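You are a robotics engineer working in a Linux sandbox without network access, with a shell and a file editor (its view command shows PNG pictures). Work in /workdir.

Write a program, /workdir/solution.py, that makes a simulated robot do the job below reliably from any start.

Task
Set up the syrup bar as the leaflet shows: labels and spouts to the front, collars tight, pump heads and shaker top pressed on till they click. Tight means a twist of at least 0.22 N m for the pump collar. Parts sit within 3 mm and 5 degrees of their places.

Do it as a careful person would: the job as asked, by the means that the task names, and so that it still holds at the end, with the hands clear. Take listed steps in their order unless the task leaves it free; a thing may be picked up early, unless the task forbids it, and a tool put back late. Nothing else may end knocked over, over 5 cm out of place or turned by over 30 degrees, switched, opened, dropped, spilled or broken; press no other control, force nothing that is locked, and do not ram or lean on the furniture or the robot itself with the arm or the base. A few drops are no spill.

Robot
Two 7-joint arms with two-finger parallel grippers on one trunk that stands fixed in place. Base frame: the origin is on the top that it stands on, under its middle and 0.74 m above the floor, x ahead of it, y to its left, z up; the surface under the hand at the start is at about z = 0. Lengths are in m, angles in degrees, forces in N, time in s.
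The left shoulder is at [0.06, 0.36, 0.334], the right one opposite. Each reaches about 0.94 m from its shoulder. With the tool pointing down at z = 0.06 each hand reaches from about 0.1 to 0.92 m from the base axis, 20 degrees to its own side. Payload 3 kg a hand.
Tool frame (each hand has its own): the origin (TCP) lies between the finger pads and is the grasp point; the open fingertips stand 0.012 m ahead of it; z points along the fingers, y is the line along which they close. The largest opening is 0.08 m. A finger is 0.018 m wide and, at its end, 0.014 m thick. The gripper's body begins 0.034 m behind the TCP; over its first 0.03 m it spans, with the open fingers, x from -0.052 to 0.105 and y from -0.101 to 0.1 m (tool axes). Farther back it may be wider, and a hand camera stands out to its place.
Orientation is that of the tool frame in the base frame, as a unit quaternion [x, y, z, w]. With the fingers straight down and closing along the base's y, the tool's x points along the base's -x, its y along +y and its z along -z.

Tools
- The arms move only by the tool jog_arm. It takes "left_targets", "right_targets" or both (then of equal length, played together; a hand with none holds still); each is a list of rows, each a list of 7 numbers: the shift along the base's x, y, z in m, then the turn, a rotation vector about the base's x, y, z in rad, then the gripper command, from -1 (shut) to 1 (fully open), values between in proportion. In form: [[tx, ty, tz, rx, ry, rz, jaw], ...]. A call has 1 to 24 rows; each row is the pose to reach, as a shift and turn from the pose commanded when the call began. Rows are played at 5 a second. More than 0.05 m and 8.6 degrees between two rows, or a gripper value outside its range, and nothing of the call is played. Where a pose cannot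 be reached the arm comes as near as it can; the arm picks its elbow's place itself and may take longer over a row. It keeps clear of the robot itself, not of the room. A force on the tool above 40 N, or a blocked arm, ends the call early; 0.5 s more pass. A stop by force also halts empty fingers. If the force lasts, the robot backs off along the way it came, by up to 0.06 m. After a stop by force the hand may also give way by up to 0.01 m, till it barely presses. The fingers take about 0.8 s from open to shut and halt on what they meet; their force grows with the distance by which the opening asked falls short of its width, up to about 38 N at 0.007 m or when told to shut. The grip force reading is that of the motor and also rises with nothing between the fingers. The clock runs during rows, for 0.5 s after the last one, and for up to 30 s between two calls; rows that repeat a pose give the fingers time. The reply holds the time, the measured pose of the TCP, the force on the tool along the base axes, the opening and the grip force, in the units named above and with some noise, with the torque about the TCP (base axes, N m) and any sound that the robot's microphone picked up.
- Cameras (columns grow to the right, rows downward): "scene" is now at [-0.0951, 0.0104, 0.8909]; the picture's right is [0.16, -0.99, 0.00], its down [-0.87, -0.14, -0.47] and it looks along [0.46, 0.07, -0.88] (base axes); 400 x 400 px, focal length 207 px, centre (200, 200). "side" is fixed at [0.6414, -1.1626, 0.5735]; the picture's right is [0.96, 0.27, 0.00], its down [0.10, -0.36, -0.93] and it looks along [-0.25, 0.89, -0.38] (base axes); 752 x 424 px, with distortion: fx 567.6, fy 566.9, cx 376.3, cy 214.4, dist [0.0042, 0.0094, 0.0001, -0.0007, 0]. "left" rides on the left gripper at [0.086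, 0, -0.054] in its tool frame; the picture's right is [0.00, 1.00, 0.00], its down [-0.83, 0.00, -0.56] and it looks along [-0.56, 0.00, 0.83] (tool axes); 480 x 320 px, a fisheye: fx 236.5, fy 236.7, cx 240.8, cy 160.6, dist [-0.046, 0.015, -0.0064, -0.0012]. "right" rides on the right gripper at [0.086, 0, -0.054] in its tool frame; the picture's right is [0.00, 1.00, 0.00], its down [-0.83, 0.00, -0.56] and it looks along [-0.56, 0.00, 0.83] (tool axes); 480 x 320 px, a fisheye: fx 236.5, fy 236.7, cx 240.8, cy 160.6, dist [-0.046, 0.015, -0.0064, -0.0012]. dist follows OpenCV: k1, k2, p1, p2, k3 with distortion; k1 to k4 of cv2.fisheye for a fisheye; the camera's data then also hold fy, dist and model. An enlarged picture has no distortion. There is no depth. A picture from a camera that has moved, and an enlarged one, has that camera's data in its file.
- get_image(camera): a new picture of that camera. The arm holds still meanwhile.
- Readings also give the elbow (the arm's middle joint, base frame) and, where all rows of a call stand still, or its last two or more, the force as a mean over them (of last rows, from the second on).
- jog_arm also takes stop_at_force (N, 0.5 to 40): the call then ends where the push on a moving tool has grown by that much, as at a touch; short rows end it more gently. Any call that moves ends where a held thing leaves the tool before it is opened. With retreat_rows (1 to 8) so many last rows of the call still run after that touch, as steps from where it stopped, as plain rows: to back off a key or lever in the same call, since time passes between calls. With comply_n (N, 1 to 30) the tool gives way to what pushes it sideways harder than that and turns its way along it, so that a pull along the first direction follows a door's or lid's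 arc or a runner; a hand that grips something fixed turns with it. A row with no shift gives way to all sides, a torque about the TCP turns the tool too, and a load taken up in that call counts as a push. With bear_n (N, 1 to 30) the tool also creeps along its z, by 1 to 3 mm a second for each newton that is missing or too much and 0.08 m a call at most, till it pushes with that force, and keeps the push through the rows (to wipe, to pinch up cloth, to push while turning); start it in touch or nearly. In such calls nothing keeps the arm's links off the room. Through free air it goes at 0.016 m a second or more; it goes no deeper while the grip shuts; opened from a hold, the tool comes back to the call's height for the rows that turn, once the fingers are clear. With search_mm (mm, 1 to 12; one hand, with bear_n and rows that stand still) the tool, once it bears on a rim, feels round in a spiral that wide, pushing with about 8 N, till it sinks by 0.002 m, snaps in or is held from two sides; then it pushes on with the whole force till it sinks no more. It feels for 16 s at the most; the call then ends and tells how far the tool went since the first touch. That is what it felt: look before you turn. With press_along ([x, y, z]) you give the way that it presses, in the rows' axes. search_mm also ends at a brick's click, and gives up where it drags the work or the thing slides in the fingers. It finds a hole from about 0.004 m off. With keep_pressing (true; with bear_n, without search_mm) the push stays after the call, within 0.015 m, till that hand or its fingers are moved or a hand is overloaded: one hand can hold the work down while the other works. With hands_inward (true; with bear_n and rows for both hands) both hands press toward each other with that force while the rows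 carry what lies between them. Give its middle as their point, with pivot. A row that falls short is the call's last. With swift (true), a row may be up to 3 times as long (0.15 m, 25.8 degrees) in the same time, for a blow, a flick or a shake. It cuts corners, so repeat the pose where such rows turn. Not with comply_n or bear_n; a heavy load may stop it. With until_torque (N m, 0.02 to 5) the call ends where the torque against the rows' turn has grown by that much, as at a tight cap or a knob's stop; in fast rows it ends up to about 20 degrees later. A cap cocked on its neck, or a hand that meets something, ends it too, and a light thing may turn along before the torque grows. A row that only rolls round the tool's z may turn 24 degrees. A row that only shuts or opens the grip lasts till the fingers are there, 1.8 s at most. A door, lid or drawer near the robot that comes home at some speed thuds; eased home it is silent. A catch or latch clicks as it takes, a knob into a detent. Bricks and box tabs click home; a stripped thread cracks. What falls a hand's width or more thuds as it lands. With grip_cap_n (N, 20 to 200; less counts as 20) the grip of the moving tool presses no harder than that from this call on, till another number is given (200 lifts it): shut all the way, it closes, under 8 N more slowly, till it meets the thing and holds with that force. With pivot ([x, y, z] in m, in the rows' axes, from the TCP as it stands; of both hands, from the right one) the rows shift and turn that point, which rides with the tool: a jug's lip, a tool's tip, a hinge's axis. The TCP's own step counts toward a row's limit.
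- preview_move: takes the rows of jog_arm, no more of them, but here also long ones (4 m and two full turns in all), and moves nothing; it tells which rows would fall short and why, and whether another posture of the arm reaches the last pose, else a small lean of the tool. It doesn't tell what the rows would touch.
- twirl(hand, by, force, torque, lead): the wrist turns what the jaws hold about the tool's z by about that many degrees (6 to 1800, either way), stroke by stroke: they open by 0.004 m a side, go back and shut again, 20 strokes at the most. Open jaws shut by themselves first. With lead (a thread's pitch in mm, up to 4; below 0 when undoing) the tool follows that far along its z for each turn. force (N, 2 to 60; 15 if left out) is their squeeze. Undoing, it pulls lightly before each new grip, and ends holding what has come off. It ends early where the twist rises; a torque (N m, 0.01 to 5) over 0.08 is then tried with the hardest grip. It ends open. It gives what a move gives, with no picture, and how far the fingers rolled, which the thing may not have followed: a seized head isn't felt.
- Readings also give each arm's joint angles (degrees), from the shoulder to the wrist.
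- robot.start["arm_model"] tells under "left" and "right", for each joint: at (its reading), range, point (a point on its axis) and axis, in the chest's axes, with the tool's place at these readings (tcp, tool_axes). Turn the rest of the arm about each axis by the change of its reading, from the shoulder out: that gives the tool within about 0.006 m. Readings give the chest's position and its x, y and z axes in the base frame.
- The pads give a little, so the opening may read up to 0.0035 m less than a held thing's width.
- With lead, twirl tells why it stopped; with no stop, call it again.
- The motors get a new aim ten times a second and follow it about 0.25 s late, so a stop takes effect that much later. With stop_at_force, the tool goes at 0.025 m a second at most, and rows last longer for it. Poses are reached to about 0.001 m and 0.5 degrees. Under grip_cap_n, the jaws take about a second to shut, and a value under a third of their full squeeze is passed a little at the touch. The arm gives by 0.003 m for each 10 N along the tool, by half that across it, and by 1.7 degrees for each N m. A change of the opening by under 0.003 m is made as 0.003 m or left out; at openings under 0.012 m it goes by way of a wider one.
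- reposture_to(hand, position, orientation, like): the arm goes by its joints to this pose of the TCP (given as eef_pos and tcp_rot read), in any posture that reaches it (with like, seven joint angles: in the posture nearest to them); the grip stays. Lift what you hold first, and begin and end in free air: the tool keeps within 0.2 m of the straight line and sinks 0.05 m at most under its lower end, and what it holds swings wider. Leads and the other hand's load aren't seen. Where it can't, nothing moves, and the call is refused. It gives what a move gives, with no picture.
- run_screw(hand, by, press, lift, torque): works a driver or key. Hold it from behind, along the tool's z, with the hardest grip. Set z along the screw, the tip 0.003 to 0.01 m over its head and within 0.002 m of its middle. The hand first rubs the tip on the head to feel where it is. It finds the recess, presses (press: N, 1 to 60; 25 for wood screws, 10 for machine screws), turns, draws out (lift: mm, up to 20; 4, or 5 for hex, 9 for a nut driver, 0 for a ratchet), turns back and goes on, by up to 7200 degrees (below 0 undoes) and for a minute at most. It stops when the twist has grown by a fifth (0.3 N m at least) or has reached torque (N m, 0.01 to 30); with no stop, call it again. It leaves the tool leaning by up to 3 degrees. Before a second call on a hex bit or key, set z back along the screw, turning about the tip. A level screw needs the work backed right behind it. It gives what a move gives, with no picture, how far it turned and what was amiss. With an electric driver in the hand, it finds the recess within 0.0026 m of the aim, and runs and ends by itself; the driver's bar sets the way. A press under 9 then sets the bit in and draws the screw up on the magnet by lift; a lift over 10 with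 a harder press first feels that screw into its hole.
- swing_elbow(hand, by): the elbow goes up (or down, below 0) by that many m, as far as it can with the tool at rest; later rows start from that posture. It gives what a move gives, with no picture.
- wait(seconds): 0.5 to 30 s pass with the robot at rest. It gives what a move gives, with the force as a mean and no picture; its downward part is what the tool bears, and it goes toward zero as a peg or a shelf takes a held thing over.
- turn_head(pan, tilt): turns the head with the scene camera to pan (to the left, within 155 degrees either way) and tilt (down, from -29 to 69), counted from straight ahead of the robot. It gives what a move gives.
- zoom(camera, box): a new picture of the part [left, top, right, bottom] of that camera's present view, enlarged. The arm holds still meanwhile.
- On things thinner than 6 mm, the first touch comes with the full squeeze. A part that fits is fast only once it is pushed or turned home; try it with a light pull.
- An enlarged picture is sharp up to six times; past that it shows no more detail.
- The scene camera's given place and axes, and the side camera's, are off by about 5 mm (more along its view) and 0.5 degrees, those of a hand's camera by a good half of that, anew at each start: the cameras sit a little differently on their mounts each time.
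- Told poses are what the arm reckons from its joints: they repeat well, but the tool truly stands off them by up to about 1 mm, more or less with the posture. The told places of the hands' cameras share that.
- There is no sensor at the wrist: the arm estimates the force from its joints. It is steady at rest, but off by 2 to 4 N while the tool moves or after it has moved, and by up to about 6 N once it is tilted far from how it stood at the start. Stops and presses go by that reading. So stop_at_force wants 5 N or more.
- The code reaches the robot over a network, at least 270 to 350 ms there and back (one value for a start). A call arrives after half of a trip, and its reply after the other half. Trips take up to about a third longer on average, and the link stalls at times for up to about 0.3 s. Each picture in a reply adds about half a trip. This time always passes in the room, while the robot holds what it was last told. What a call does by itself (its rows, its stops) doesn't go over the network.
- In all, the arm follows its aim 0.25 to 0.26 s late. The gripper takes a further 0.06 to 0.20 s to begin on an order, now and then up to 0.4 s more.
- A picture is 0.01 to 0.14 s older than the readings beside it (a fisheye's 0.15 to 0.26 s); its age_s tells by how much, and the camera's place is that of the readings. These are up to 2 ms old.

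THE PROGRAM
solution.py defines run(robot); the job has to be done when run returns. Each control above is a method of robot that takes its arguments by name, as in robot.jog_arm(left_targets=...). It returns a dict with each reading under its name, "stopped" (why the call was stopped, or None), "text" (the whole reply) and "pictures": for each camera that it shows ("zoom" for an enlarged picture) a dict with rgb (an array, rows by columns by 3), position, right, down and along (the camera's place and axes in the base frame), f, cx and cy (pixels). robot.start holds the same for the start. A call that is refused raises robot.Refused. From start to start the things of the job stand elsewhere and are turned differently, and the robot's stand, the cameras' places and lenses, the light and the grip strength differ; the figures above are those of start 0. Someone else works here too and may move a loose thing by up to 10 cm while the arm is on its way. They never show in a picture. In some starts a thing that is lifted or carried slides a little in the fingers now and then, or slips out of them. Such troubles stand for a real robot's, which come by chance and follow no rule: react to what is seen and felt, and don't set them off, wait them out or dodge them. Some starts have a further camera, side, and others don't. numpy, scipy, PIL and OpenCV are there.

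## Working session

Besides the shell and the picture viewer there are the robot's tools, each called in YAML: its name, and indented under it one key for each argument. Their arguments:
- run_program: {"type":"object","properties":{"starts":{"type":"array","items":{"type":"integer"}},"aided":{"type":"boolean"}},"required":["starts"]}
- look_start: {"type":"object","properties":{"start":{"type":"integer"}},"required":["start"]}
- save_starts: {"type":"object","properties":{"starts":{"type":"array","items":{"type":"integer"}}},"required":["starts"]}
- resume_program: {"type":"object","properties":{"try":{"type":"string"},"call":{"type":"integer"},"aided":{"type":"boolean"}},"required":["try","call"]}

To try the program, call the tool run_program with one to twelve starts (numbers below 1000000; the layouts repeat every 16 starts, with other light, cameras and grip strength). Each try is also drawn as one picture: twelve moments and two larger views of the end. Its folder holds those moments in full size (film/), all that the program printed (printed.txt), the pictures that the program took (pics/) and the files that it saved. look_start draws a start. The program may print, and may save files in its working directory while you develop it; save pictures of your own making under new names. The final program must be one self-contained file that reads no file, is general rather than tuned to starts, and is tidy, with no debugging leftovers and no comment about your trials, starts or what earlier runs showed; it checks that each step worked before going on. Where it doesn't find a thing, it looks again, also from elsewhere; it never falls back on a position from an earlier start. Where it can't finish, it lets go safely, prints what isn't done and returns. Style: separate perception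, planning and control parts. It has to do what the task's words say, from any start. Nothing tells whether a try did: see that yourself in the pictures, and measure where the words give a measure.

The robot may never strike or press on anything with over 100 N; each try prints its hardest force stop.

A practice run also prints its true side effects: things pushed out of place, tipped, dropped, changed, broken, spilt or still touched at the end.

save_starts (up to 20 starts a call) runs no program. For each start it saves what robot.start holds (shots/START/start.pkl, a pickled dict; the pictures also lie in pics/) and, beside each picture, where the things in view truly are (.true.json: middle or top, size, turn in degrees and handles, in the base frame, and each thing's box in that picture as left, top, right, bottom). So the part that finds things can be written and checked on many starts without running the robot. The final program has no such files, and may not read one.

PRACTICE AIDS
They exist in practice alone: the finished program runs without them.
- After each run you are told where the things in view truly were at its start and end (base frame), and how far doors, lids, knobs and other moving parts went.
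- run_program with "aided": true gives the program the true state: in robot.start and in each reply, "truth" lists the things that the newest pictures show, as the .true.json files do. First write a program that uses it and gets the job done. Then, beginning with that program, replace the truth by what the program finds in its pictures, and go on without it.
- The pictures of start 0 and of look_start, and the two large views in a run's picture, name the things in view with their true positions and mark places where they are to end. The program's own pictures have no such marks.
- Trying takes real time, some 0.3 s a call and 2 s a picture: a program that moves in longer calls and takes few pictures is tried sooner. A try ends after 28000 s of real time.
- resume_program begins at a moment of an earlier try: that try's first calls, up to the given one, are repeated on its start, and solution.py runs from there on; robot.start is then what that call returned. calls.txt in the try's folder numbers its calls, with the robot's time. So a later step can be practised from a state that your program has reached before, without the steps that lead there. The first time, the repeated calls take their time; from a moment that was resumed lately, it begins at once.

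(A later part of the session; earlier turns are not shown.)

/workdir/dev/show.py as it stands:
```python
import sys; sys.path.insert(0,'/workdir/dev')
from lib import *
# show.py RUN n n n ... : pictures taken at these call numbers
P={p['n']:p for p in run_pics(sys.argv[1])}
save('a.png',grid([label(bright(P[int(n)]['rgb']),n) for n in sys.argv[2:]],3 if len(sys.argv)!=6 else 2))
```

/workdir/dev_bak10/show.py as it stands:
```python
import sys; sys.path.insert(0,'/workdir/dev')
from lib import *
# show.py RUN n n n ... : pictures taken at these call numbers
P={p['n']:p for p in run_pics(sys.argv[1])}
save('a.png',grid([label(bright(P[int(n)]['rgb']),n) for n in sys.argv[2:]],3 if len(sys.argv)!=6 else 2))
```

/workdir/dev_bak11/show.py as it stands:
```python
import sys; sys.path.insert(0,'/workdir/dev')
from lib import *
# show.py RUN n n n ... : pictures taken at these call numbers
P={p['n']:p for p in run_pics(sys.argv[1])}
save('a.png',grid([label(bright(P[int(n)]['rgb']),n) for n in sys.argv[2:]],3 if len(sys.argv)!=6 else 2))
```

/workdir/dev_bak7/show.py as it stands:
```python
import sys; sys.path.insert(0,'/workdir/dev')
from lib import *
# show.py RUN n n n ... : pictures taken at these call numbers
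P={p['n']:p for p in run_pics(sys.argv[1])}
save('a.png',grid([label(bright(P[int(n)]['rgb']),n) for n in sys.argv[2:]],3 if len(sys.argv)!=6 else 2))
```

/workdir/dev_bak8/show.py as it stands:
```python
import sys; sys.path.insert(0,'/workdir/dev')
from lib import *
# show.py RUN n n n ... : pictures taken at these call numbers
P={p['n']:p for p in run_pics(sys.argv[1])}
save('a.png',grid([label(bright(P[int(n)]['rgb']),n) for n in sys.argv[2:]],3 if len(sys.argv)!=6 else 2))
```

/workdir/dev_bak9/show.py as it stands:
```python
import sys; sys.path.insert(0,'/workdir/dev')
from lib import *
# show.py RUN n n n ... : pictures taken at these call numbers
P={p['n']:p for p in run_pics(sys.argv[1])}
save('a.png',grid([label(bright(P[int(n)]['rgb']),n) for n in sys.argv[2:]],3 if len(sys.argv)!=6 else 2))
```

```bash
cd /workdir; f(){ cut -c1-240 | sed -E 's/ T \[[^]]*\]//; s/ q \[[^]]*\]//'; }; grep -n -B4 -A3 '!! cake' runs/039_start182/log.txt | f; echo; grep -B16 -A8 '!! mint' runs/039_start182/log.txt | f; echo; dev/lg 039_start181 520 540; echo;  dev/lg 039_start183 126 134
```

```text
144-   #85 measure cake batter flask 0.66 210 moved [ 0.1 -0.   0.3] -0.5 ERR [ 0.7  1.4 -0.2] yaw -1.1 tilt 0.0/0
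145-#86 jog_arm  r d=[ 0.1  0.1 -0.1] j=0.25 n=1 t 175.4 p [0.3554, 0.2562, 0.1279] F [0.2, 1.1, 0.7] w 0.05 0.1  
146-#87 jog_arm  r d=[0. 0. 0.] j=-1.00 n=1 t 176.9 p [0.3562, 0.2559, 0.1286] F [0.5, 0.1, 2.1] w 0.0279 36.6  
147-#88 jog_arm  r d=[ 0.  0. 60.] j=-1.00 n=5 t 178.6 p [0.3554, 0.2568, 0.1886] F [0.3, 0.0, -0.1] w 0.0 25.6  stopped in row 5 (right hand): the held thing left the tool; the commanded pose is now the measured one
148:!! cake batter flask: the hand did not get through
149-   #89 TRUTH new place cake batter syrup flask [0.362, 0.262, 0.068] -165.0 0
150-#89 jog_arm  r d=[ 0.3 -0.3 -0.7] j=-1.00 n=1 t 179.7 p [0.3556, 0.2569, 0.1877] F [0.5, 0.4, 0.2] w 0.0 25.2  
151-#90 reposture_to  r  t 181.8 p [0.3145, 0.1849, 0.2144] F [-0.1, 0.8, 0.8] w 0.0 25.4 dq 0 

#162 jog_arm {'stop_at_force': 7} l d=[  0.    0.  -38.2] j=-1.00 n=20 t 337.9 p [0.3926, -0.01, 0.1444] F [-0.6, 0.1, -4.2] w 0.0279 37.1  stopped in row 19 (left hand): the force on the tool changed by as much as was
#163 jog_arm  l d=[0. 0. 0.] j=0.25 n=1 t 339.1 p [0.3926, -0.01, 0.1445] F [-0.6, 0.1, -1.5] w 0.05 0.1  
#164 jog_arm  l d=[ 0.  0. 70.] j=0.25 n=4 t 340.7 p [0.3917, -0.0097, 0.2141] F [-0.9, -1.8, -2.0] w 0.05 0.1  
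#165 zoom {'camera': 'left', 'box': [182, 59, 301, 205]}
   #165 measure raspberry flask 0.66 198 moved [ 0.3 -0.2  0.3] -0.2 ERR [-0.5 -0.9 -0.2] yaw -0.1 tilt 0.0/0
   done raspberry flask [('raspberry s', [0.393, -0.01, 0.084], -87.0, 0)]
== mint flask
CHECKPOINT 165  cpu 85 real 454
#166 reposture_to  l  t 344.1 p [0.5806, 0.308, 0.2008] F [1.3, 0.4, -2.0] w 0.05 0.0 dq 2 
#167 zoom {'camera': 'left', 'box': [189, 93, 292, 249]}
   #167 measure mint flask 0.76 212 moved [-5.7 -0.3  0.2] -0.8 ERR [-1.  -2.  -0.3] yaw 0.1 tilt 0.1/0
#168 zoom {'camera': 'left', 'box': [187, 96, 288, 251]}
   #168 measure mint flask 0.75 212 moved [-0.1  0.2  0.2] -0.0 ERR [-1.  -1.8 -0.3] yaw 0.1 tilt 0.1/0
#169 reposture_to  l  t 352.5 p [0.4482, 0.2099, 0.2012] F [0.4, 0.9, -0.4] w 0.05 0.1 dq 2 
#170 zoom {'camera': 'left', 'box': [188, 92, 291, 248]}
   #170 measure mint flask 0.62 212 moved [1.6 1.8 0.1] 0.4 ERR [ 0.6  0.1 -0.4] yaw 0.5 tilt 0.0/0
!! mint flask: the label of the mint flask is not to be seen
#171 reposture_to  l  t 356.5 p [0.5132, 0.2605, 0.1978] F [-0.1, -0.4, -2.1] w 0.05 0.0 dq 3 
#172 jog_arm  l d=[0. 0. 0.] j=0.25 n=1 t 357.6 p [0.5131, 0.2603, 0.198] F [-0.1, -0.4, -2.0] w 0.05 0.0  
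#173 zoom {'camera': 'left', 'box': [175, 56, 305, 212]}
   #173 measure mint flask 0.74 210 moved [-0.8 -0.7  0.3] -0.6 ERR [-0.2 -0.5 -0.2] yaw -0.1 tilt 0.0/0
#174 jog_arm  l d=[ -0.8  -0.7 -20. ] j=0.25 n=2 t 359.7 p [0.5125, 0.2592, 0.1777] F [3.1, 0.3, -0.3] w 0.05 0.0  
#175 jog_arm {'stop_at_force': 10} l d=[  0.   0. -50.] j=0.25 n=3 t 362.5 p [0.5128, 0.2596, 0.1282] F [0.1, 0.8, -0.6] w 0.05 0.1  
#176 zoom {'camera': 'left', 'box': [163, 80, 318, 304]}
   #176 measure mint flask 0.69 210 moved [-0.1  0.1  0.4] -0.1 ERR [-0.3 -0.5 -0.1] yaw -0.1 tilt 0.0/0

#520 jog l d=[-0.2 -0.2 0.1] j=-1.00 n=1 p [0.4057 -0.1268 0.2106] F [-1.6 2.1 1.6] w 0.0273 30.0 
#521 jog l d=[0.4 0.4 0. ] j=-1.00 n=1 p [0.4066 -0.1257 0.2105] F [-1.4 2.6 1.5] w 0.0273 29.5 
#522 jog l d=[-0.2 -0.3 0.1] j=-1.00 n=1 p [0.4066 -0.1263 0.2103] F [-1.1 2.4 1.5] w 0.0273 30.2 
#523 jog {F7} l d=[0. 0. -20.9] j=-1.00 n=11 p [0.4058 -0.1267 0.2031] F [-2.1 2.9 1.8] w 0.0273 30.0 stopped in row 7: FORCE
#524 jog {F22} l d=[0. 0. -22.7] j=-1.00 n=12 p [0.4064 -0.127 0.1971] F [-2.0 3.9 1.5] w 0.0273 30.4 heard: snap | stopped in row 10: FORCE
#525 jog l d=[0. 0. 0.] j=0.15 n=1 p [0.4065 -0.127 0.197] F [-1.1 3.2 1.0] w 0.0464 0.1 
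 #526 measure pump head 0.63 143 moved [-1.2 -0.9 0.1] -7.2 ERR [-0.7 4.4 -0.4] yaw -18.4 tilt 0.0/0
#527 jog l d=[0. 0. 0.] j=-1.00 n=1 p [0.4063 -0.1265 0.1968] F [-0.7 3.5 2.1] w 0.0273 30.4 
#528 jog l d=[0. 0.1 0. ] r7.1 j=-1.00 n=1 p [0.406 -0.1265 0.1969] F [-0.4 2.3 1.9] w 0.0273 29.8 
#529 jog l d=[0. 0. 0.] j=0.15 n=1 p [0.4061 -0.1263 0.197] F [-0.4 3.0 1.7] w 0.0464 0.1 
 #530 measure pump head 0.62 137 moved [0.5 -0.6 0.3] -13.3 ERR [-0.8 9. -0.2] yaw -31.6 tilt 0.0/0
#531 jog l d=[0. 0. 0.] j=-1.00 n=1 p [0.4061 -0.1264 0.197] F [-0.1 2.9 1.6] w 0.0273 30.0 
#532 jog l d=[-0.1 0. 0. ] r13.3 j=-1.00 n=2 p [0.4062 -0.1258 0.1971] F [-0.7 1.9 1.3] w 0.0273 30.1 
#533 jog l d=[0. 0. 0.] j=0.15 n=1 p [0.4061 -0.1259 0.197] F [-1.1 2.6 1.4] w 0.0464 0.0 
 #534 measure pump head 0.58 135 moved [0.1 -0.6 0.4] -2.1 ERR [-3.2 8.4 -0.2] yaw -33.3 tilt 0.0/0
#535 jog l d=[13.7 28.7 62.4] j=0.15 n=4 p [0.4202 -0.0977 0.2597] F [-0.2 1.3 2.0] w 0.0464 0.0 
 #537 measure pump head 0.69 222 moved [1.2 1.7 -0.1] 33.3 ERR [1.2 -1.2 -0.7] yaw -0.0 tilt 0.0/0
#539 jog l d=[0. 0. 0.] j=0.15 n=1 p [0.4079 -0.126 0.2641] F [-1.2 0.9 0.5] w 0.0464 0.0 
 #540 measure pump head 0.68 243 moved [-0.2 0.7 -0. ] 0.4 ERR [1. -0.7 -0.5] yaw 0.4 tilt 0.0/0

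#126 jog r d=[0. 0. 0.] j=-1.00 n=1 p [0.1591 0.2313 0.022] F [-0.3 0.2 0.5] w 0.0027 36.3 
#127 jog r d=[0. 0. 60.] j=-1.00 n=5 p [0.1595 0.2312 0.0821] F [2.6 -1.5 -2.7] w 0.0027 35.8 
 #129 in hand 0.53 97 [-2.8 1.3 -0.7] [-0.8 6.2 0.2] ERR [-0.5 4.7 1. ] yaw 0.2 tilt 6.5/7 | before ERR [1. 3.4 -0.2] yaw 0.2 tilt 0.3/7
 #129 measure stand 0.78 170 moved [-0. -0.1 0. ] 0.0 ERR [-0.7 1.2 -0. ] yaw 0.2 tilt 0.1/0
#130 jog r d=[1.3 -2.5 -1.6] r6.3 j=-1.00 n=1 p [0.3375 0.1961 0.0718] F [0.4 0.6 -0.6] w 0.0027 36.6 
#131 jog {F8} r d=[0. 0. -25.] j=-1.00 n=2 p [0.338 0.1962 0.0464] F [-0.4 -0.7 -2.6] w 0.0027 35.6 
 #132 in hand 0.43 114 [-0.4 -1.5 0.1] [0.1 -0. 1.4] ERR [0.5 3.9 1.8] yaw -1.0 tilt 0.7/0 | before ERR [-1. 3.9 1.8] yaw 0.3 tilt 0.2/0
 #132 measure stand 0.71 242 moved [0.2 -0. 0.1] -0.0 ERR [-0.6 1.1 0. ] yaw 0.2 tilt 0.1/0
#133 jog r d=[-1.3 -0.4 -0.1] r1.3 j=-1.00 n=1 p [0.3369 0.1959 0.0462] F [-0.7 0.9 -1.7] w 0.0027 35.8 
#134 jog {F8} r d=[0. 0. -1.] j=-1.00 n=1 p [0.3368 0.1959 0.0458] F [-0.5 0.4 -2.0] w 0.0027 36.1 
```

```bash
cd /workdir; export OMP_NUM_THREADS=1; python3 dev/show.py 039_start181 518 526 530 534 537 540; cat dev/p2a_fit.py
```

```text
# ======================================================================================================
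# Perception, part 1: pictures, and poses measured from the edges in them
# ======================================================================================================

CAMERA_ON_TOOL = pose((0.086, 0, -0.054), np.array([[0, -0.8272, -0.5619], [1, 0, 0], [0, -0.5619, 0.8272]]))
RESTING = np.array([0.02, 0.02, 0.0002, 0.001, 0.001, 0.5])
UNCALIBRATED = np.array([0.02, 0.02, 0.004, 0.005, 0.005, 0.5])
HELD_FIRM = np.array([0.001, 0.001, 0.0004, 0.005, 0.002, 0.03])
SLID = np.array([0.002, 0.001, 0.003, 0.005, 0.003, 0.05])
SWUNG = np.array([0.002, 0.001, 0.003, 0.01, 0.06, 0.1])


def twist(values):
    return pose(values[:3], Rotation.from_rotvec(values[3:]).as_matrix())


def sample(image, uv):
    flat = np.asarray(uv, np.float32).reshape(-1, 2)
    padded = np.resize(flat, (max(1, -(-len(flat) // 1024)), 1024, 2))
    values = cv2.remap(image, padded, None, cv2.INTER_LINEAR, borderMode=cv2.BORDER_REPLICATE)
    return values.reshape((-1,) + image.shape[2:])[:len(flat)].reshape(np.shape(uv)[:-1] + image.shape[2:])


def hidden(points, eye, solids, slack=0.0003):
    """Which points have one of the solids between them and the eye."""
    result = np.zeros(len(points), bool)
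    if not len(solids):
        return result
    centres = np.array([solid.frame[:3, 3] for solid in solids]) - eye
    sizes = np.linalg.norm([np.add(solid.half, (solid.radius, 0, 0)) for solid in solids], axis=1)
    grazed = (centres ** 2).sum(1)[:, None] - (centres @ unit(points - eye).T) ** 2 < sizes[:, None] ** 2
    for k in np.flatnonzero(grazed.any(1)):
        solid, back, chosen = solids[k], inverse(solids[k].frame), grazed[k] & ~result
        start = apply(back, points[chosen])
        ray = apply(back, eye) - start + 1e-9
        half = np.array(solid.half) + [solid.radius, solid.radius, 0] - slack
        a, b = (-half - start) / ray, (half - start) / ray
        enter, leave = np.minimum(a, b).max(1), np.maximum(a, b).min(1)
        if solid.radius:
            square = (ray[:, :2] ** 2).sum(1)
            middle = -(start[:, :2] * ray[:, :2]).sum(1) / square
            reach = middle ** 2 - ((start[:, :2] ** 2).sum(1) - half[0] ** 2) / square
            enter = np.maximum(enter, middle - np.sqrt(np.maximum(reach, 0)))
            leave = np.minimum(leave, middle + np.sqrt(np.maximum(reach, 0)))
        result[chosen] = np.maximum(enter, 0) < np.minimum(leave, 1)
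    return result


@dataclass
class Tones:
    """The smoothed logarithm of a picture's colours, with the size of its slope's noise."""
    image: np.ndarray
    noise: float
    blur: float

    @cached_property
    def edges(self):
        """For each pixel, twice the direction across an edge, as a vector that is as long as the edge is clear."""
        xx, yy, xy = np.zeros((3,) + self.image.shape[:2], np.float32)
        for channel in range(3):
            gx, gy = (cv2.Sobel(self.image[..., channel], cv2.CV_32F, *order, scale=1 / 8) for order in ((1, 0), (0, 1)))
            xx += gx * gx
            yy += gy * gy
            xy += gx * gy
        window = 2 * int(self.blur + 0.5) + 1
        scale = cv2.dilate(xx + yy, np.ones((window, window))) + np.float32(2.5 * self.noise) ** 2
        return np.dstack([(xx - yy) / scale, 2 * xy / scale])


class Picture:
    """A picture with its camera. `mount` corrects the told pose; `blockers` are solids that may hide things."""

    def __init__(self, data, camera, mount=np.eye(4), blockers=()):
        self.rgb, self.camera, self.blockers = data["rgb"], camera, list(blockers)
        axes = Rotation.from_matrix(np.column_stack([data["right"], data["down"], data["along"]])).as_matrix()
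        self.told = pose(data["position"], axes)
        self.pose = self.told @ mount
        self.focal = np.array([data["f"], data.get("fy", data["f"])])
        self.centre = np.array([data["cx"], data["cy"]]) - (0.5 if camera == "scene" else 0.0)
        self.fisheye = data["dist"] if data.get("model") == "fisheye" else None
        self.size = np.array(self.rgb.shape[1::-1])
        self.logarithm = np.log(self.rgb + np.float32(0.15 * np.percentile(self.rgb[::4, ::4], 75) + 2))
        self._tones = {}

    @property
    def eye(self):
        return self.pose[:3, 3]

    def project(self, points):
        local = (points - self.eye) @ self.pose[:3, :3]
        if self.fisheye is None:
            return local[..., :2] / np.maximum(local[..., 2:], 1e-4) * self.focal + self.centre
        radius = np.linalg.norm(local[..., :2], axis=-1, keepdims=True) + 1e-12
        angle = np.minimum(np.arctan2(radius, local[..., 2:]), 1.4)
        bent = angle * np.polyval(np.r_[self.fisheye[::-1], 1], angle ** 2)
        return local[..., :2] / radius * bent * self.focal + self.centre

    def shows(self, uv, border=3):
        u, v = np.moveaxis(uv, -1, 0)
        inside = (u > border) & (v > border) & (u < self.size[0] - 1 - border) & (v < self.size[1] - 1 - border)
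        return inside if self.fisheye is None else inside & (np.linalg.norm(uv - self.centre, axis=-1) < 0.48 * self.size[0])

    def grain(self, point):
        """The size of a pixel at this point."""
        return np.linalg.norm(point - self.eye) / self.focal[0]

    def tones(self, blur):
        blur = 2 ** (round(2 * np.log2(max(blur, 0.7))) / 2)
        if blur not in self._tones:
            image = cv2.GaussianBlur(self.logarithm, (0, 0), blur)
            noise = np.median(np.linalg.norm(np.diff(image[::5], axis=1), axis=-1)) + 0.004 / blur
            self._tones[blur] = Tones(image, noise, blur)
        return self._tones[blur]


class Outline:
    """The edge points of a shape at pose T that a picture shows, or with `whole` all that face its camera."""

    def __init__(self, shape, T, picture, whole=False):
        eye = apply(inverse(T), picture.eye)
        rows = np.vstack(shape.edges(eye))
        keep = ~hidden(rows[:, :3], eye, shape.opaque) & (np.abs((unit(rows[:, :3] - eye) * rows[:, 3:]).sum(1)) < 0.96)
        if not whole:
            points = apply(T, rows[keep, :3])
            keep[keep] = picture.shows(picture.project(points)) & ~hidden(points, picture.eye, picture.blockers)
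        self.picture, self.index, self.local = picture, np.flatnonzero(keep), rows[keep]
        self.place(T)

    def place(self, T):
        self.points = apply(T, self.local[:, :3])
        self.uv = self.picture.project(self.points)
        self.along = unit(self.picture.project(self.points + 1e-5 * self.local[:, 3:] @ T[:3, :3].T) - self.uv)
        self.across = self.along[:, ::-1] * [1, -1]

    def match(self, reach):
        """For each point: how far off the likeliest edge within `reach` lies, how sure that is, and
        the direction in space in which that distance is counted."""
        picture = self.picture
        slopes = np.stack([((picture.project(self.points + 1e-5 * axis) - self.uv) * self.across).sum(1) / 1e-5
                           for axis in np.eye(3)], 1)
        scale = np.linalg.norm(slopes, axis=1)
        pixels = max(reach * np.median(scale), 1.3)
        blur = max(pixels / 5, 0.8)
        tones = picture.tones(blur)
        steps = np.arange(-pixels - 1.5 * blur, pixels + 1.6 * blur, blur / 2)
        steps -= steps.mean()
        strip = (self.uv[:, None, None] + steps[:, None, None] * self.across[:, None, None]
                 + blur * np.array([-3, -1, 1, 3])[:, None] * self.along[:, None, None])
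        slope = np.gradient(sample(tones.image, strip), blur / 2, axis=1)
        strength = np.linalg.norm(slope.mean(2), axis=-1)
        ragged = slope.var(2).sum(-1)[:, 1:-1]
        before, here, after = strength[:, :-2], strength[:, 1:-1], strength[:, 2:]
        offsets = steps[1:-1] + blur / 4 * np.clip((after - before) / np.maximum(2 * here - before - after, 1e-9), -1, 1)
        clear = np.where((here > before) & (here >= after), here ** 2 / (here ** 2 + (1.5 * tones.noise) ** 2 + 2 * ragged), 0)
        merit = clear * (here / strength.max(1, keepdims=True).clip(1e-9)) ** 0.7 * np.exp(-(offsets / pixels) ** 2)
        best = (np.arange(len(merit)), merit.argmax(1))
        sure = clear[best] * np.clip(1 - (offsets[best] / pixels) ** 2, 0, 1) ** 2
        return offsets[best] / scale, sure, slopes / scale[:, None]


@dataclass
class Fit:
    """A pose with its evidence: the shape's edge points that are in view, the directions across which they were
    looked for in the picture, and how surely each was found there."""
    pose: np.ndarray
    local: np.ndarray = field(default_factory=lambda: np.zeros((0, 3)))
    across: np.ndarray = field(default_factory=lambda: np.zeros((0, 3)))
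    sure: np.ndarray = field(default_factory=lambda: np.zeros(0))

    @property
    def support(self):
        return self.sure.sum() / (len(self.sure) + 4)

    def support_against(self, rival):
        """The support from those edges alone that the rival has elsewhere."""
        gaps = ((apply(rival.pose, self.local) - apply(self.pose, self.local)) * self.across).sum(1)
        weights = np.clip(np.abs(gaps) / 0.001 - 0.3, 0, 1)
        return weights @ self.sure / (weights.sum() + 10)

    def lead_over(self, rival):
        return self.support_against(rival) - rival.support_against(self)


def levers(points, directions, frame):
    """How a distance along each direction grows with a twist of the points in `frame`."""
    return np.hstack([directions @ frame[:3, :3], np.cross(points - frame[:3, 3], directions) @ frame[:3, :3]])


def refine(shape, T, picture, freedom=RESTING, reach=0.002, axes=None):
    """Draws the shape's edges onto those in the picture. `freedom` is how far the pose is likely to be
    from T, as shifts and turns in the frame `axes`."""
    axes = T if axes is None else axes
    fit, state = Fit(T), np.zeros(6)
    finest = max(0.0004, 1.3 * picture.grain(T[:3, 3]))
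    for window in np.r_[np.geomspace(max(reach, finest), finest, 6), finest, finest]:
        outline = Outline(shape, fit.pose, picture)
        if len(outline.points) < 6:
            break
        offsets, sure, directions = outline.match(window)
        J = levers(outline.points, directions, shifted(axes, axes[:3, :3] @ state[:3]))
        weight = sure * min(1, 100 / len(sure)) / (0.6 * window) ** 2
        state = state + np.linalg.solve(np.diag(freedom ** -2.0) + J.T @ (J * weight[:, None]), J.T @ (weight * offsets) - state / freedom ** 2)
        fit = Fit(axes @ twist(state) @ inverse(axes) @ T, outline.local[:, :3], directions, sure)
    return fit


def search(shape, guesses, shifts, picture, step, keep=3):
    """The poses among all guesses, each moved by all shifts, whose edges lie best on the picture's."""
    edges = picture.tones(0.7 * step / picture.grain(guesses[0][:3, 3])).edges
    scores = np.zeros((len(guesses), len(shifts)))
    for k, T in enumerate(guesses):
        outline = Outline(shape, T, picture)
        every = len(outline.points) // 120 + 1
        points, (nx, ny) = outline.points[::every], outline.across[::every].T
        uv = picture.project(points + shifts[:, None])
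        seen = picture.shows(uv)
        agreement = np.einsum("spk,kp->sp", sample(edges, uv), [nx * nx - ny * ny, 2 * nx * ny])
        scores[k] = (agreement * seen).sum(1) / (seen.sum(1) + 10)
    found = []
    for _ in range(keep):
        k, i = np.unravel_index(scores.argmax(), scores.shape)
        found.append(shifted(guesses[k], shifts[i]))
        near = [j for j, T in enumerate(guesses) if np.linalg.norm(rotation_between(T, guesses[k])) < 15 * DEG]
        scores[np.ix_(near, np.linalg.norm(shifts - shifts[i], axis=1) < 2.5 * step)] = -1
    return found


def grid_of(step, *spans):
    """Shifts within an ellipse whose half axes are the given vectors."""
    counts = [max(1, int(round(np.linalg.norm(v) / step))) for v in spans]
    t = np.stack(np.meshgrid(*[np.linspace(-1, 1, 2 * n + 1) for n in counts]), -1).reshape(-1, len(spans))
    return t[np.linalg.norm(t, axis=1) < 1.1] @ np.array(spans)


def locate(shape, T, picture, radius, swing=0.0, freedom=RESTING):
    """The best fit of an upright shape within `radius` of T (one number, or one each along its x and y), and turned
    by up to `swing` from it."""
    radii = np.broadcast_to(radius, 2)
    step = max(radii.min() / 14, 0.0007, 0.8 * picture.grain(T[:3, 3]))
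    swing = min(swing, shape.symmetry / 2)
    count = int(np.ceil(swing * shape.radius / (2 * step)))
    guesses = [T @ upright(0, 0, 0, yaw) for yaw in np.linspace(-swing, swing, 2 * count + 1) * (count > 0)]
    if freedom[2] > 0.002:
        guesses = [shifted(G, depth * picture.pose[:3, 2]) for G in guesses for depth in freedom[2] * np.linspace(-2, 2, 7)]
    starts = search(shape, guesses, grid_of(step, *(T[:3, :2] * radii).T), picture, step)
    return max((refine(shape, start, picture, freedom, 2 * step) for start in starts), key=lambda fit: fit.support)


def in_line_with(T, before):
    """The pose T, shifted along its x to where it was before. A view along the trough does not tell that shift well."""
    return T @ pose(((inverse(T) @ before)[0, 3], 0, 0))


def locate_trough(T, picture, radius, swing):
    """The long edges outweigh the ends, so these get a search of their own where the view is from the side."""
    fit = locate(TROUGH, T, picture, radius, swing)
    if abs(picture.pose[:3, 0] @ T[:3, 0]) > 0.7:
        return locate(TROUGH, fit.pose, picture, (1.5 * radius, 0.003))
    return replace(fit, pose=in_line_with(fit.pose, T))


def locate_head(T, picture, radius, swing):
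    """The round body outweighs the spout, so that gets a search of its own all round."""
    fit = locate(HEAD, T, picture, radius, swing)
    turned = locate(HEAD, fit.pose, picture, 0.0007, np.pi)
    return turned if turned.lead_over(fit) > 0.2 else fit


def relocate(shape, T, picture, radius, swing):
    """The fit of a thing that was last seen at T. A pose known to a few millimetres gives way only to a clearly better one."""
    if shape in (TROUGH, HEAD):
        return (locate_trough if shape is TROUGH else locate_head)(T, picture, radius, swing)
    fit, kept = locate(shape, T, picture, radius, swing), refine(shape, T, picture)
    return fit if radius > 0.005 or max(fit.lead_over(kept), fit.support - kept.support) > 0.16 else kept


def locate_in_hand(shape, T, tool, picture, jolted):
    """The fit of a shape that was held at T. Where that fits clearly better, it is taken to have slid down between
    the pads and rolled there or, if it was `jolted`, to have swung. A head rolls easily in any case."""
    rolls = {HEAD: 18, **{flask: 9 for flask in FLASKS}}.get(shape, 0)
    rolled = [T @ upright(0, 0, 0, yaw * DEG) for yaw in range(-rolls, rolls + 1, 2)]
    nudges = grid_of(0.0007, 0.0014 * tool[:3, 0], 0.0014 * tool[:3, 1])
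    starts = [T] + search(shape, rolled if jolted or shape is HEAD else [T], nudges, picture, 0.0007, 1)
    firm = max((refine(shape, start, picture, HELD_FIRM, 0.0012, tool) for start in starts), key=lambda fit: fit.support)
    count = int(np.linalg.norm(T[:3, 3] - tool[:3, 3]) / 0.015 + shape.radius / 0.02) + 1
    pitches = np.linspace(-9, 9, 2 * count + 1) * DEG if jolted else [0.0]
    guesses = [tool @ pose(rotation=turn("y", pitch)) @ inverse(tool) @ G for pitch in pitches for G in [firm.pose] + rolled[::2] * (rolls > 0)]
    down = unit(np.cross(np.cross(UP, tool[:3, 1]), tool[:3, 1]))
    shifts = grid_of(0.0008, 0.003 * np.cross(down, tool[:3, 1]), 0.013 * down) + 0.007 * down
    starts = [firm.pose] + search(shape, guesses, shifts, picture, 0.0008, 5)
    fits = [refine(shape, start, picture, SWUNG if jolted else SLID, 0.0015, tool) for start in starts]
    slid = max(fits, key=lambda fit: fit.support)
    fit = slid if slid.lead_over(firm) > 0.2 and slid.support > firm.support + 0.04 else firm
    return replace(fit, pose=in_line_with(fit.pose, T)) if shape is TROUGH else fit


def calibrate(shape, pictures, seen_at, known=None):
    """Fits a resting shape's pose, unless it is `known`, together with the error of the camera's mount, starting
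    from where each picture by itself shows it. Returns the pose and the mount."""
    spread = np.r_[RESTING if known is None else [0.0003] * 6, [0.003] * 3, [0.006] * 3]
    state = np.zeros(12)
    T = upright(*seen_at[0][:2, 3], 0, yaw_of(seen_at[0])) if known is None else known
    in_camera = [inverse(picture.pose) @ seen for picture, seen in zip(pictures, seen_at)]
    for round_, window in enumerate((0.001, 0.001, 0.001, 0.001, 0.001, 0.0008, 0.0008)):
        normal, pull = np.diag(spread ** -2.0), -state / spread ** 2
        for picture, seen in zip(pictures, in_camera):
            picture.pose = picture.told @ twist(state[6:])
            joint = T @ twist(state[:6])
            outline = Outline(shape, picture.pose @ seen if round_ < 4 else joint, picture)
            offsets, sure, directions = outline.match(window)
            offsets = offsets + ((outline.points - apply(joint, outline.local[:, :3])) * directions).sum(1)
            J = np.hstack([levers(outline.points, directions, joint), -levers(outline.points, directions, picture.pose)])
            weight = sure * min(1, 30 / len(sure)) / 0.0007 ** 2 / (1 + (round_ > 1) * (offsets / 0.001) ** 2)
            normal, pull = normal + J.T @ (J * weight[:, None]), pull + J.T @ (weight * offsets)
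        state = state + np.linalg.solve(normal, pull)
    return T @ twist(state[:6]), twist(state[6:])Traceback (most recent call last):
  File "/workdir/dev/show.py", line 5, in <module>
    save('a.png',grid([label(bright(P[int(n)]['rgb']),n) for n in sys.argv[2:]],3 if len(sys.argv)!=6 else 2))
                                    ~^^^^^^^^
KeyError: 518
```

View /workdir/v/a.png

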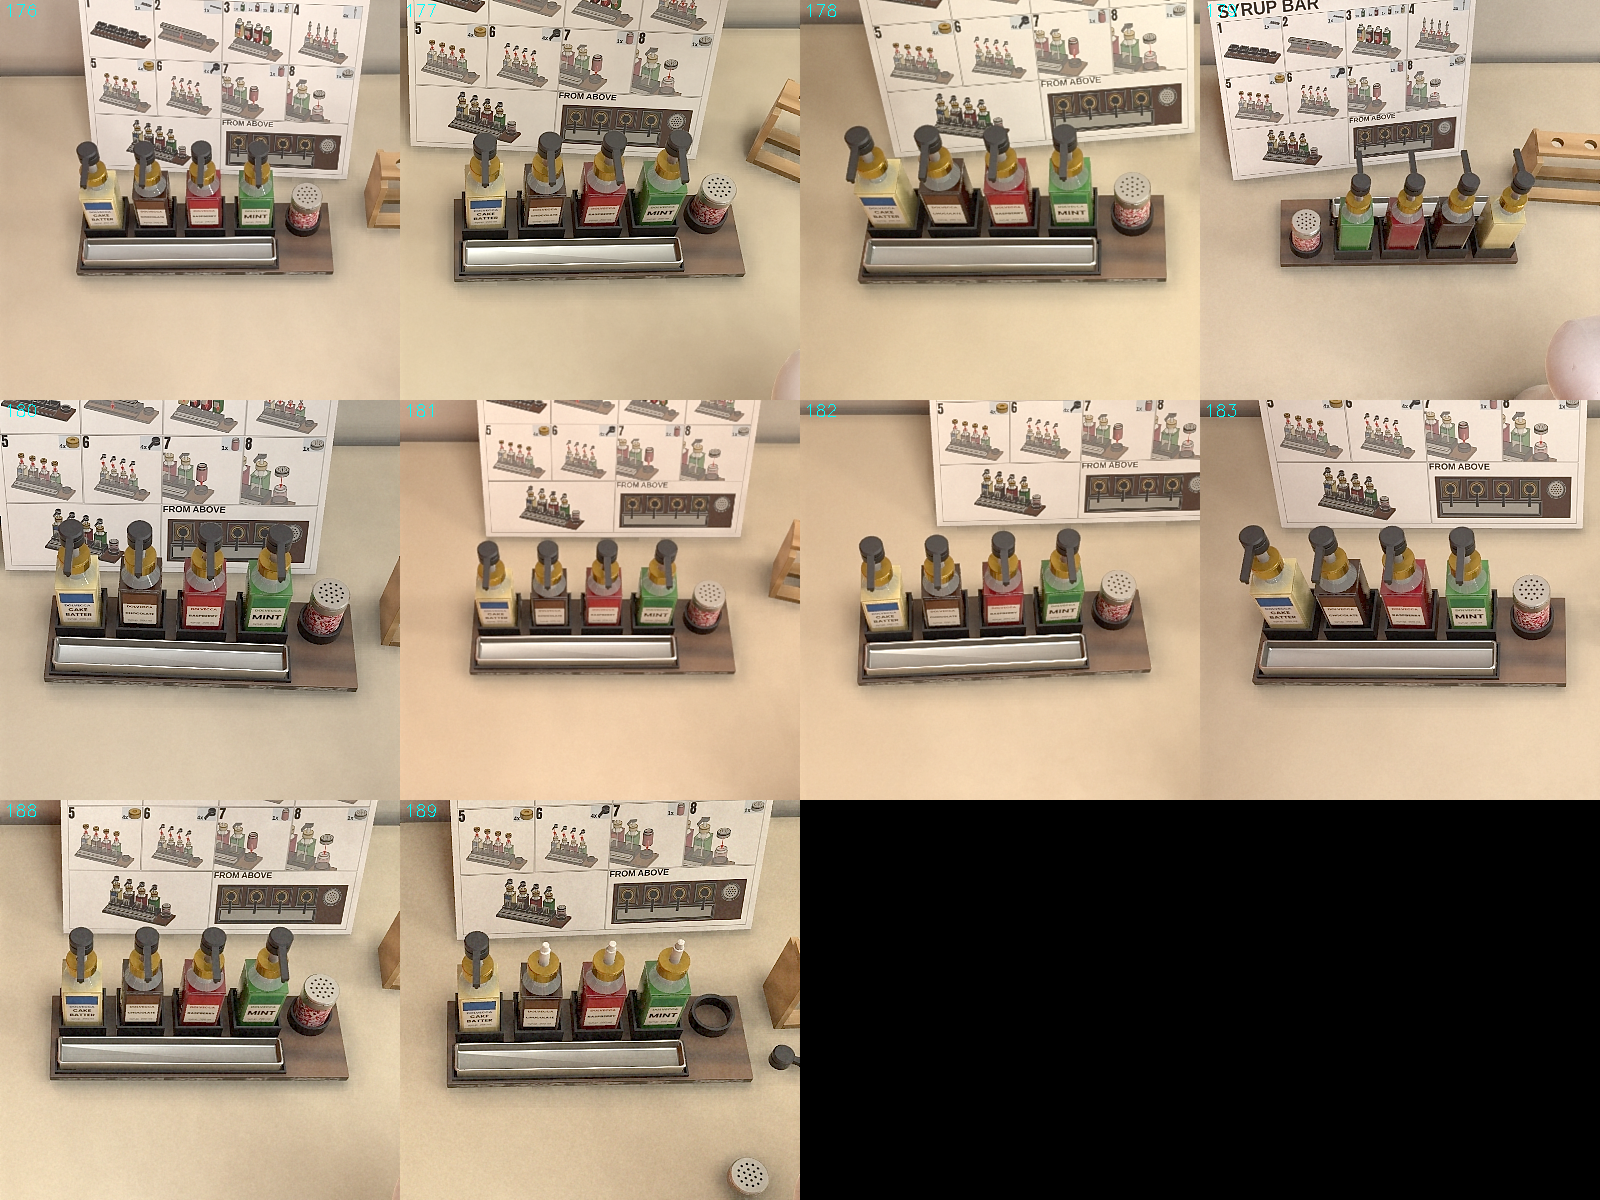

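```bash
cd /workdir; export OMP_NUM_THREADS=1; dev/lg 039_start181 505 520; python3 dev/show.py 039_start181 526 530 534 537 540
```

```text
#505 jog l d=[0. 0. 0.] j=0.15 n=1 p [0.3481 -0.3527 0.0792] F [-1.8 2.4 2.3] w 0.0464 0.0 
 #506 measure pump head 0.7 221 moved [0.9 0.2 -0.3] 0.0 ERR [0.9 -1.3 -0.8] yaw 0.1 tilt 0.0/0
#507 jog l d=[3.2 -8.6 -17.8] j=0.15 n=2 p [0.3506 -0.361 0.0618] F [-1.6 1.7 0.5] w 0.0464 0.1 
#508 jog {F10} l d=[5.9 -21.9 -44.6] j=0.15 n=3 p [0.3569 -0.3827 0.0163] F [-0.8 1.0 0.8] w 0.0464 0.0 
 #509 measure pump head 0.54 176 moved [0.3 -0.3 0.2] -0.1 ERR [1.2 -1.5 -0.3] yaw -0.0 tilt 0.0/0
#510 jog l d=[0.2 -0.3 0.3] j=0.15 n=1 p [0.3572 -0.383 0.0168] F [-0.5 1.2 0.1] w 0.0464 0.2 
#511 jog l d=[0. 0. 0.] j=-1.00 n=1 p [0.3569 -0.3833 0.0168] F [-0.3 0.9 0.5] w 0.0273 29.9 
#512 jog l d=[0. 0. 40.] j=-1.00 n=3 p [0.3572 -0.3831 0.0562] F [-3.0 1.9 0.5] w 0.0273 29.8 
 #516 in hand 0.64 115 [0.6 0.3 -0.5] [3.7 -0. 6.6] ERR [-0.4 2.3 -0.1] yaw -10.8 tilt 0.4/0 | before ERR [-1.4 -0.7 -0.3] yaw -3.3 tilt 0.2/0
 #516 measure pump 0.71 210 moved [2.2 -0.4 0. ] 0.0 ERR [0.9 -0.9 0. ] yaw -0.0 tilt 0.0/0
#517 jog l d=[1.5 -0.8 -0.2] r7.6 j=-1.00 n=1 p [0.4064 -0.1261 0.2421] F [-0.9 4.4 1.4] w 0.0273 30.0 
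#518 jog {F8} l d=[0. 0. -31.] j=-1.00 n=2 p [0.4066 -0.1258 0.2104] F [-1.5 2.0 1.7] w 0.0273 30.0 
#519 jog l d=[-0.2 -0.2 0.1] j=-1.00 n=1 p [0.4067 -0.1258 0.2105] F [-1.4 2.0 1.9] w 0.0273 29.9 
#520 jog l d=[-0.2 -0.2 0.1] j=-1.00 n=1 p [0.4057 -0.1268 0.2106] F [-1.6 2.1 1.6] w 0.0273 30.0 
```

View /workdir/v/a.png

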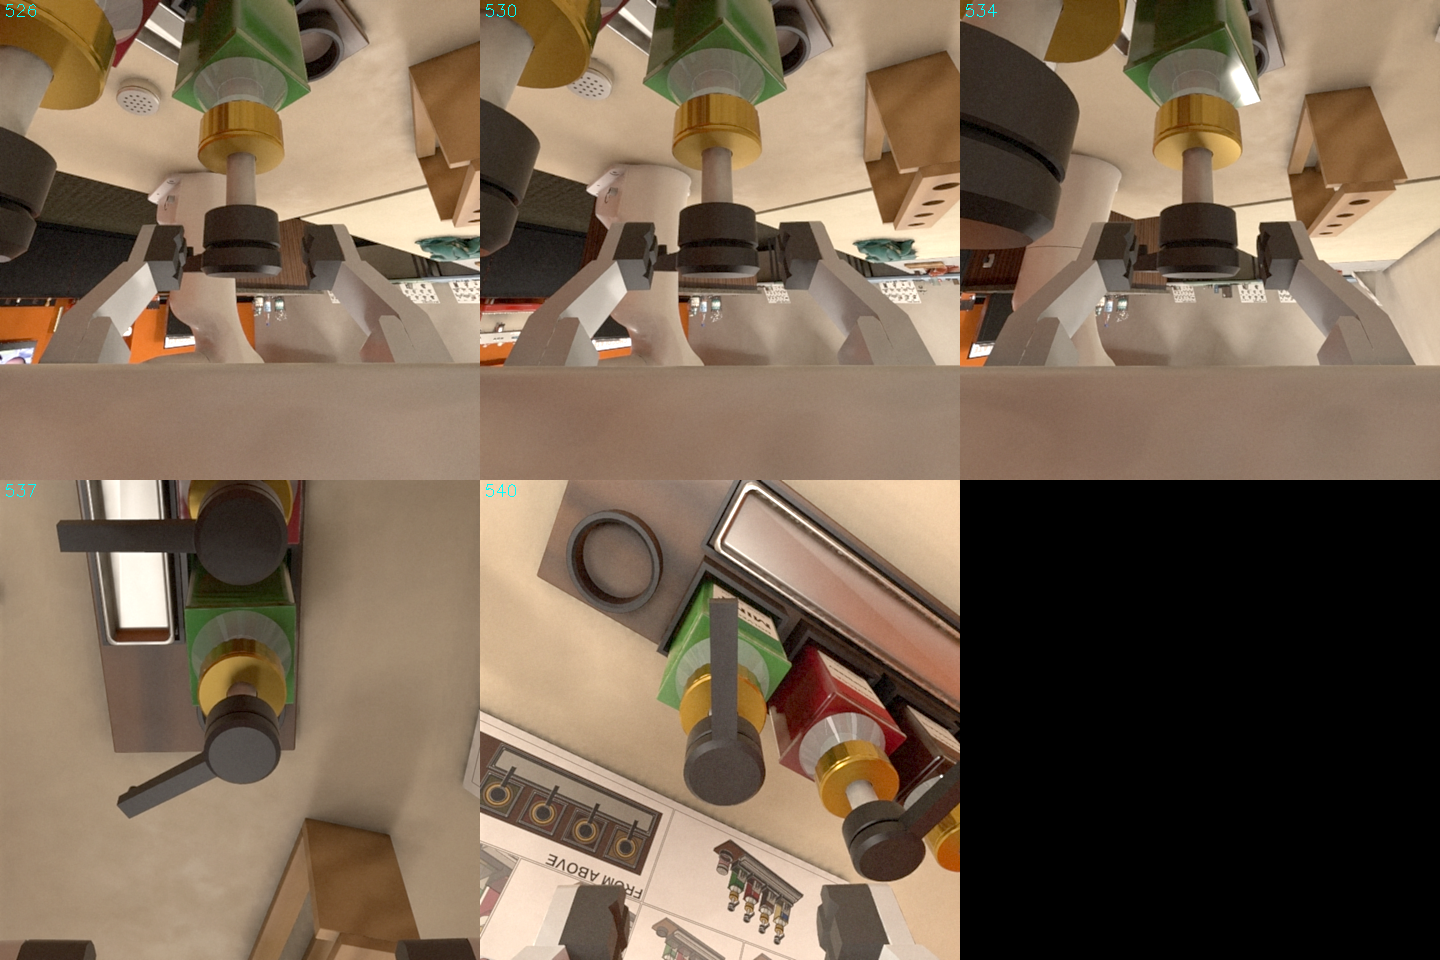

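```bash
cd /workdir; cat dev/regress.py; grep -n "HEAD" dev/p1_shapes.py | head; cat dev/fitlib.py | head -30
```

```text
# regress.py SHAPE-substrings RUNGLOB [kind]: refit logged pictures, list errors
exec(open('/workdir/dev/fitlib.py').read())
import collections
key,pat=sys.argv[1],sys.argv[2]; kinds=sys.argv[3:] or ['hand','rest']
stats=collections.defaultdict(list)
for run in sorted(r.split('/')[-1] for r in glob.glob('/workdir/runs/'+pat)):
    try: F=fits(run,lambda f:any(k in f['shape'] for k in key.split(',')) and f['kind'] in kinds)
    except Exception as e: continue
    for f in F:
        S=COLLARED_PUMP if f.get('looks') else f['S']; p=f['pic']
        if f['kind']=='hand': fit=locate_in_hand(S,f['T'],f['tool'],p,False)
        elif S is TROUGH: fit=locate_trough(f['T'],p,*f['args'])
        elif S is HEAD: fit=locate_head(f['T'],p,*f['args'])
        else: fit=locate(S,f['T'],p,*f['args'])
        p._tones={}; moved_=np.linalg.norm(fit.pose[:3,3]-f['fit'][:3,3])*1000
        if not f['truth']:
            if moved_>1.2: print(run[4:],f['n'],f['kind'],f['shape'],'no truth; new-T',((fit.pose-f['T'])[:3,3]*1000).round(1),'old-T',((f['fit']-f['T'])[:3,3]*1000).round(1),'%.2f %.2f'%(fit.support,f['support']))
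            continue
        dy=lambda T:np.degrees(wrap(yaw_of(T)-f['truth']['yaw']*DEG,S.symmetry or 1e-6))
        e,e0=err(f,fit.pose),err(f,f['fit'])
        name=f['shape'].split()[-1]
        stats[name,f['kind']].append((np.linalg.norm(e),abs(dy(fit.pose)),np.linalg.norm(e0),abs(dy(f['fit'])),fit.support,f['support']))
        if abs(dy(fit.pose))>3 and S is not TOP or np.linalg.norm(e)>2 and np.linalg.norm(e)>np.linalg.norm(e0)+.6 or abs(e[2])>2.5: print(run[4:],f['n'],f['kind'],f['shape'],'err',e.round(1),'yaw %.1f'%dy(fit.pose),'sup %.2f'%fit.support,'| old',e0.round(1),'%.1f'%dy(f['fit']),'| prior %.1f'%dy(f['T']),err(f,f['T']).round(1))
for k,v in stats.items():
    v=np.array(v); print(k,len(v),'median',np.median(v,0).round(2),'p90',np.percentile(v,90,axis=0).round(2))
112:    return replace(shape, lid=shape.points[:, 2].max(), symmetry=2 * np.pi * (shape.kind is HEAD))
207:STAND, TROUGH, HEAD, TOP = stand_shape(), trough_shape(), head_shape(), top_shape()
223:          HEAD: [toppled(HEAD, 0.01, roll=roll, slack=20) for roll in (-10.5, 190.5)]}
226:FALLEN[HEAD].append(overturned(toppled(HEAD, 0.01), 18))
exec(open('/workdir/dev/offjob.py').read())
sys.path.insert(0,'/workdir/dev'); from lib import *
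_src=open('/workdir/dev/off.py').read(); exec(_src[_src.index('def overlay'):])
CEN = {'stand': (0, 0, .022), 'drip trough': (0, 0, .01), 'pump': (0, 0, .078), 'pump collar': (0, 0, .0085), 'pump head': (0, -.0205, .0105), 'sprinkle shaker': (0, 0, .034), 'shaker top': (0, 0, .008)}
def fits(run, pick=lambda f: True):
    F=[f for f in pickle.load(open(f'/workdir/runs/{run}/fits.pkl','rb')) if pick(f)]
    meta=pickle.load(open(f'/workdir/runs/{run}/pics.pkl','rb'))
    files=[f for f in sorted(glob.glob(f'/workdir/runs/{run}/pics/*zoom.png'),key=lambda f:int(f.split('/')[-1].split('_')[0])) if not f.split('/')[-1].startswith('000_')][-len(meta):]
    byn={m['n']:f for m,f in zip(meta,files)}
    for f in F:
        p=Picture(load_pic(byn[f['n']]),f['camera'],blockers=[Solid(*b) for b in f['blockers']]); p.pose=f['eye']; f['pic']=p; f['S']=_SHAPES[f['shape']]; f['run']=run
    return F
def err(f,T):
    t=f['truth']
    return (apply(T,CEN.get(f['shape'],(0,0,.0675)))-t['centre'])*1000 if t else np.full(3,np.nan)
```

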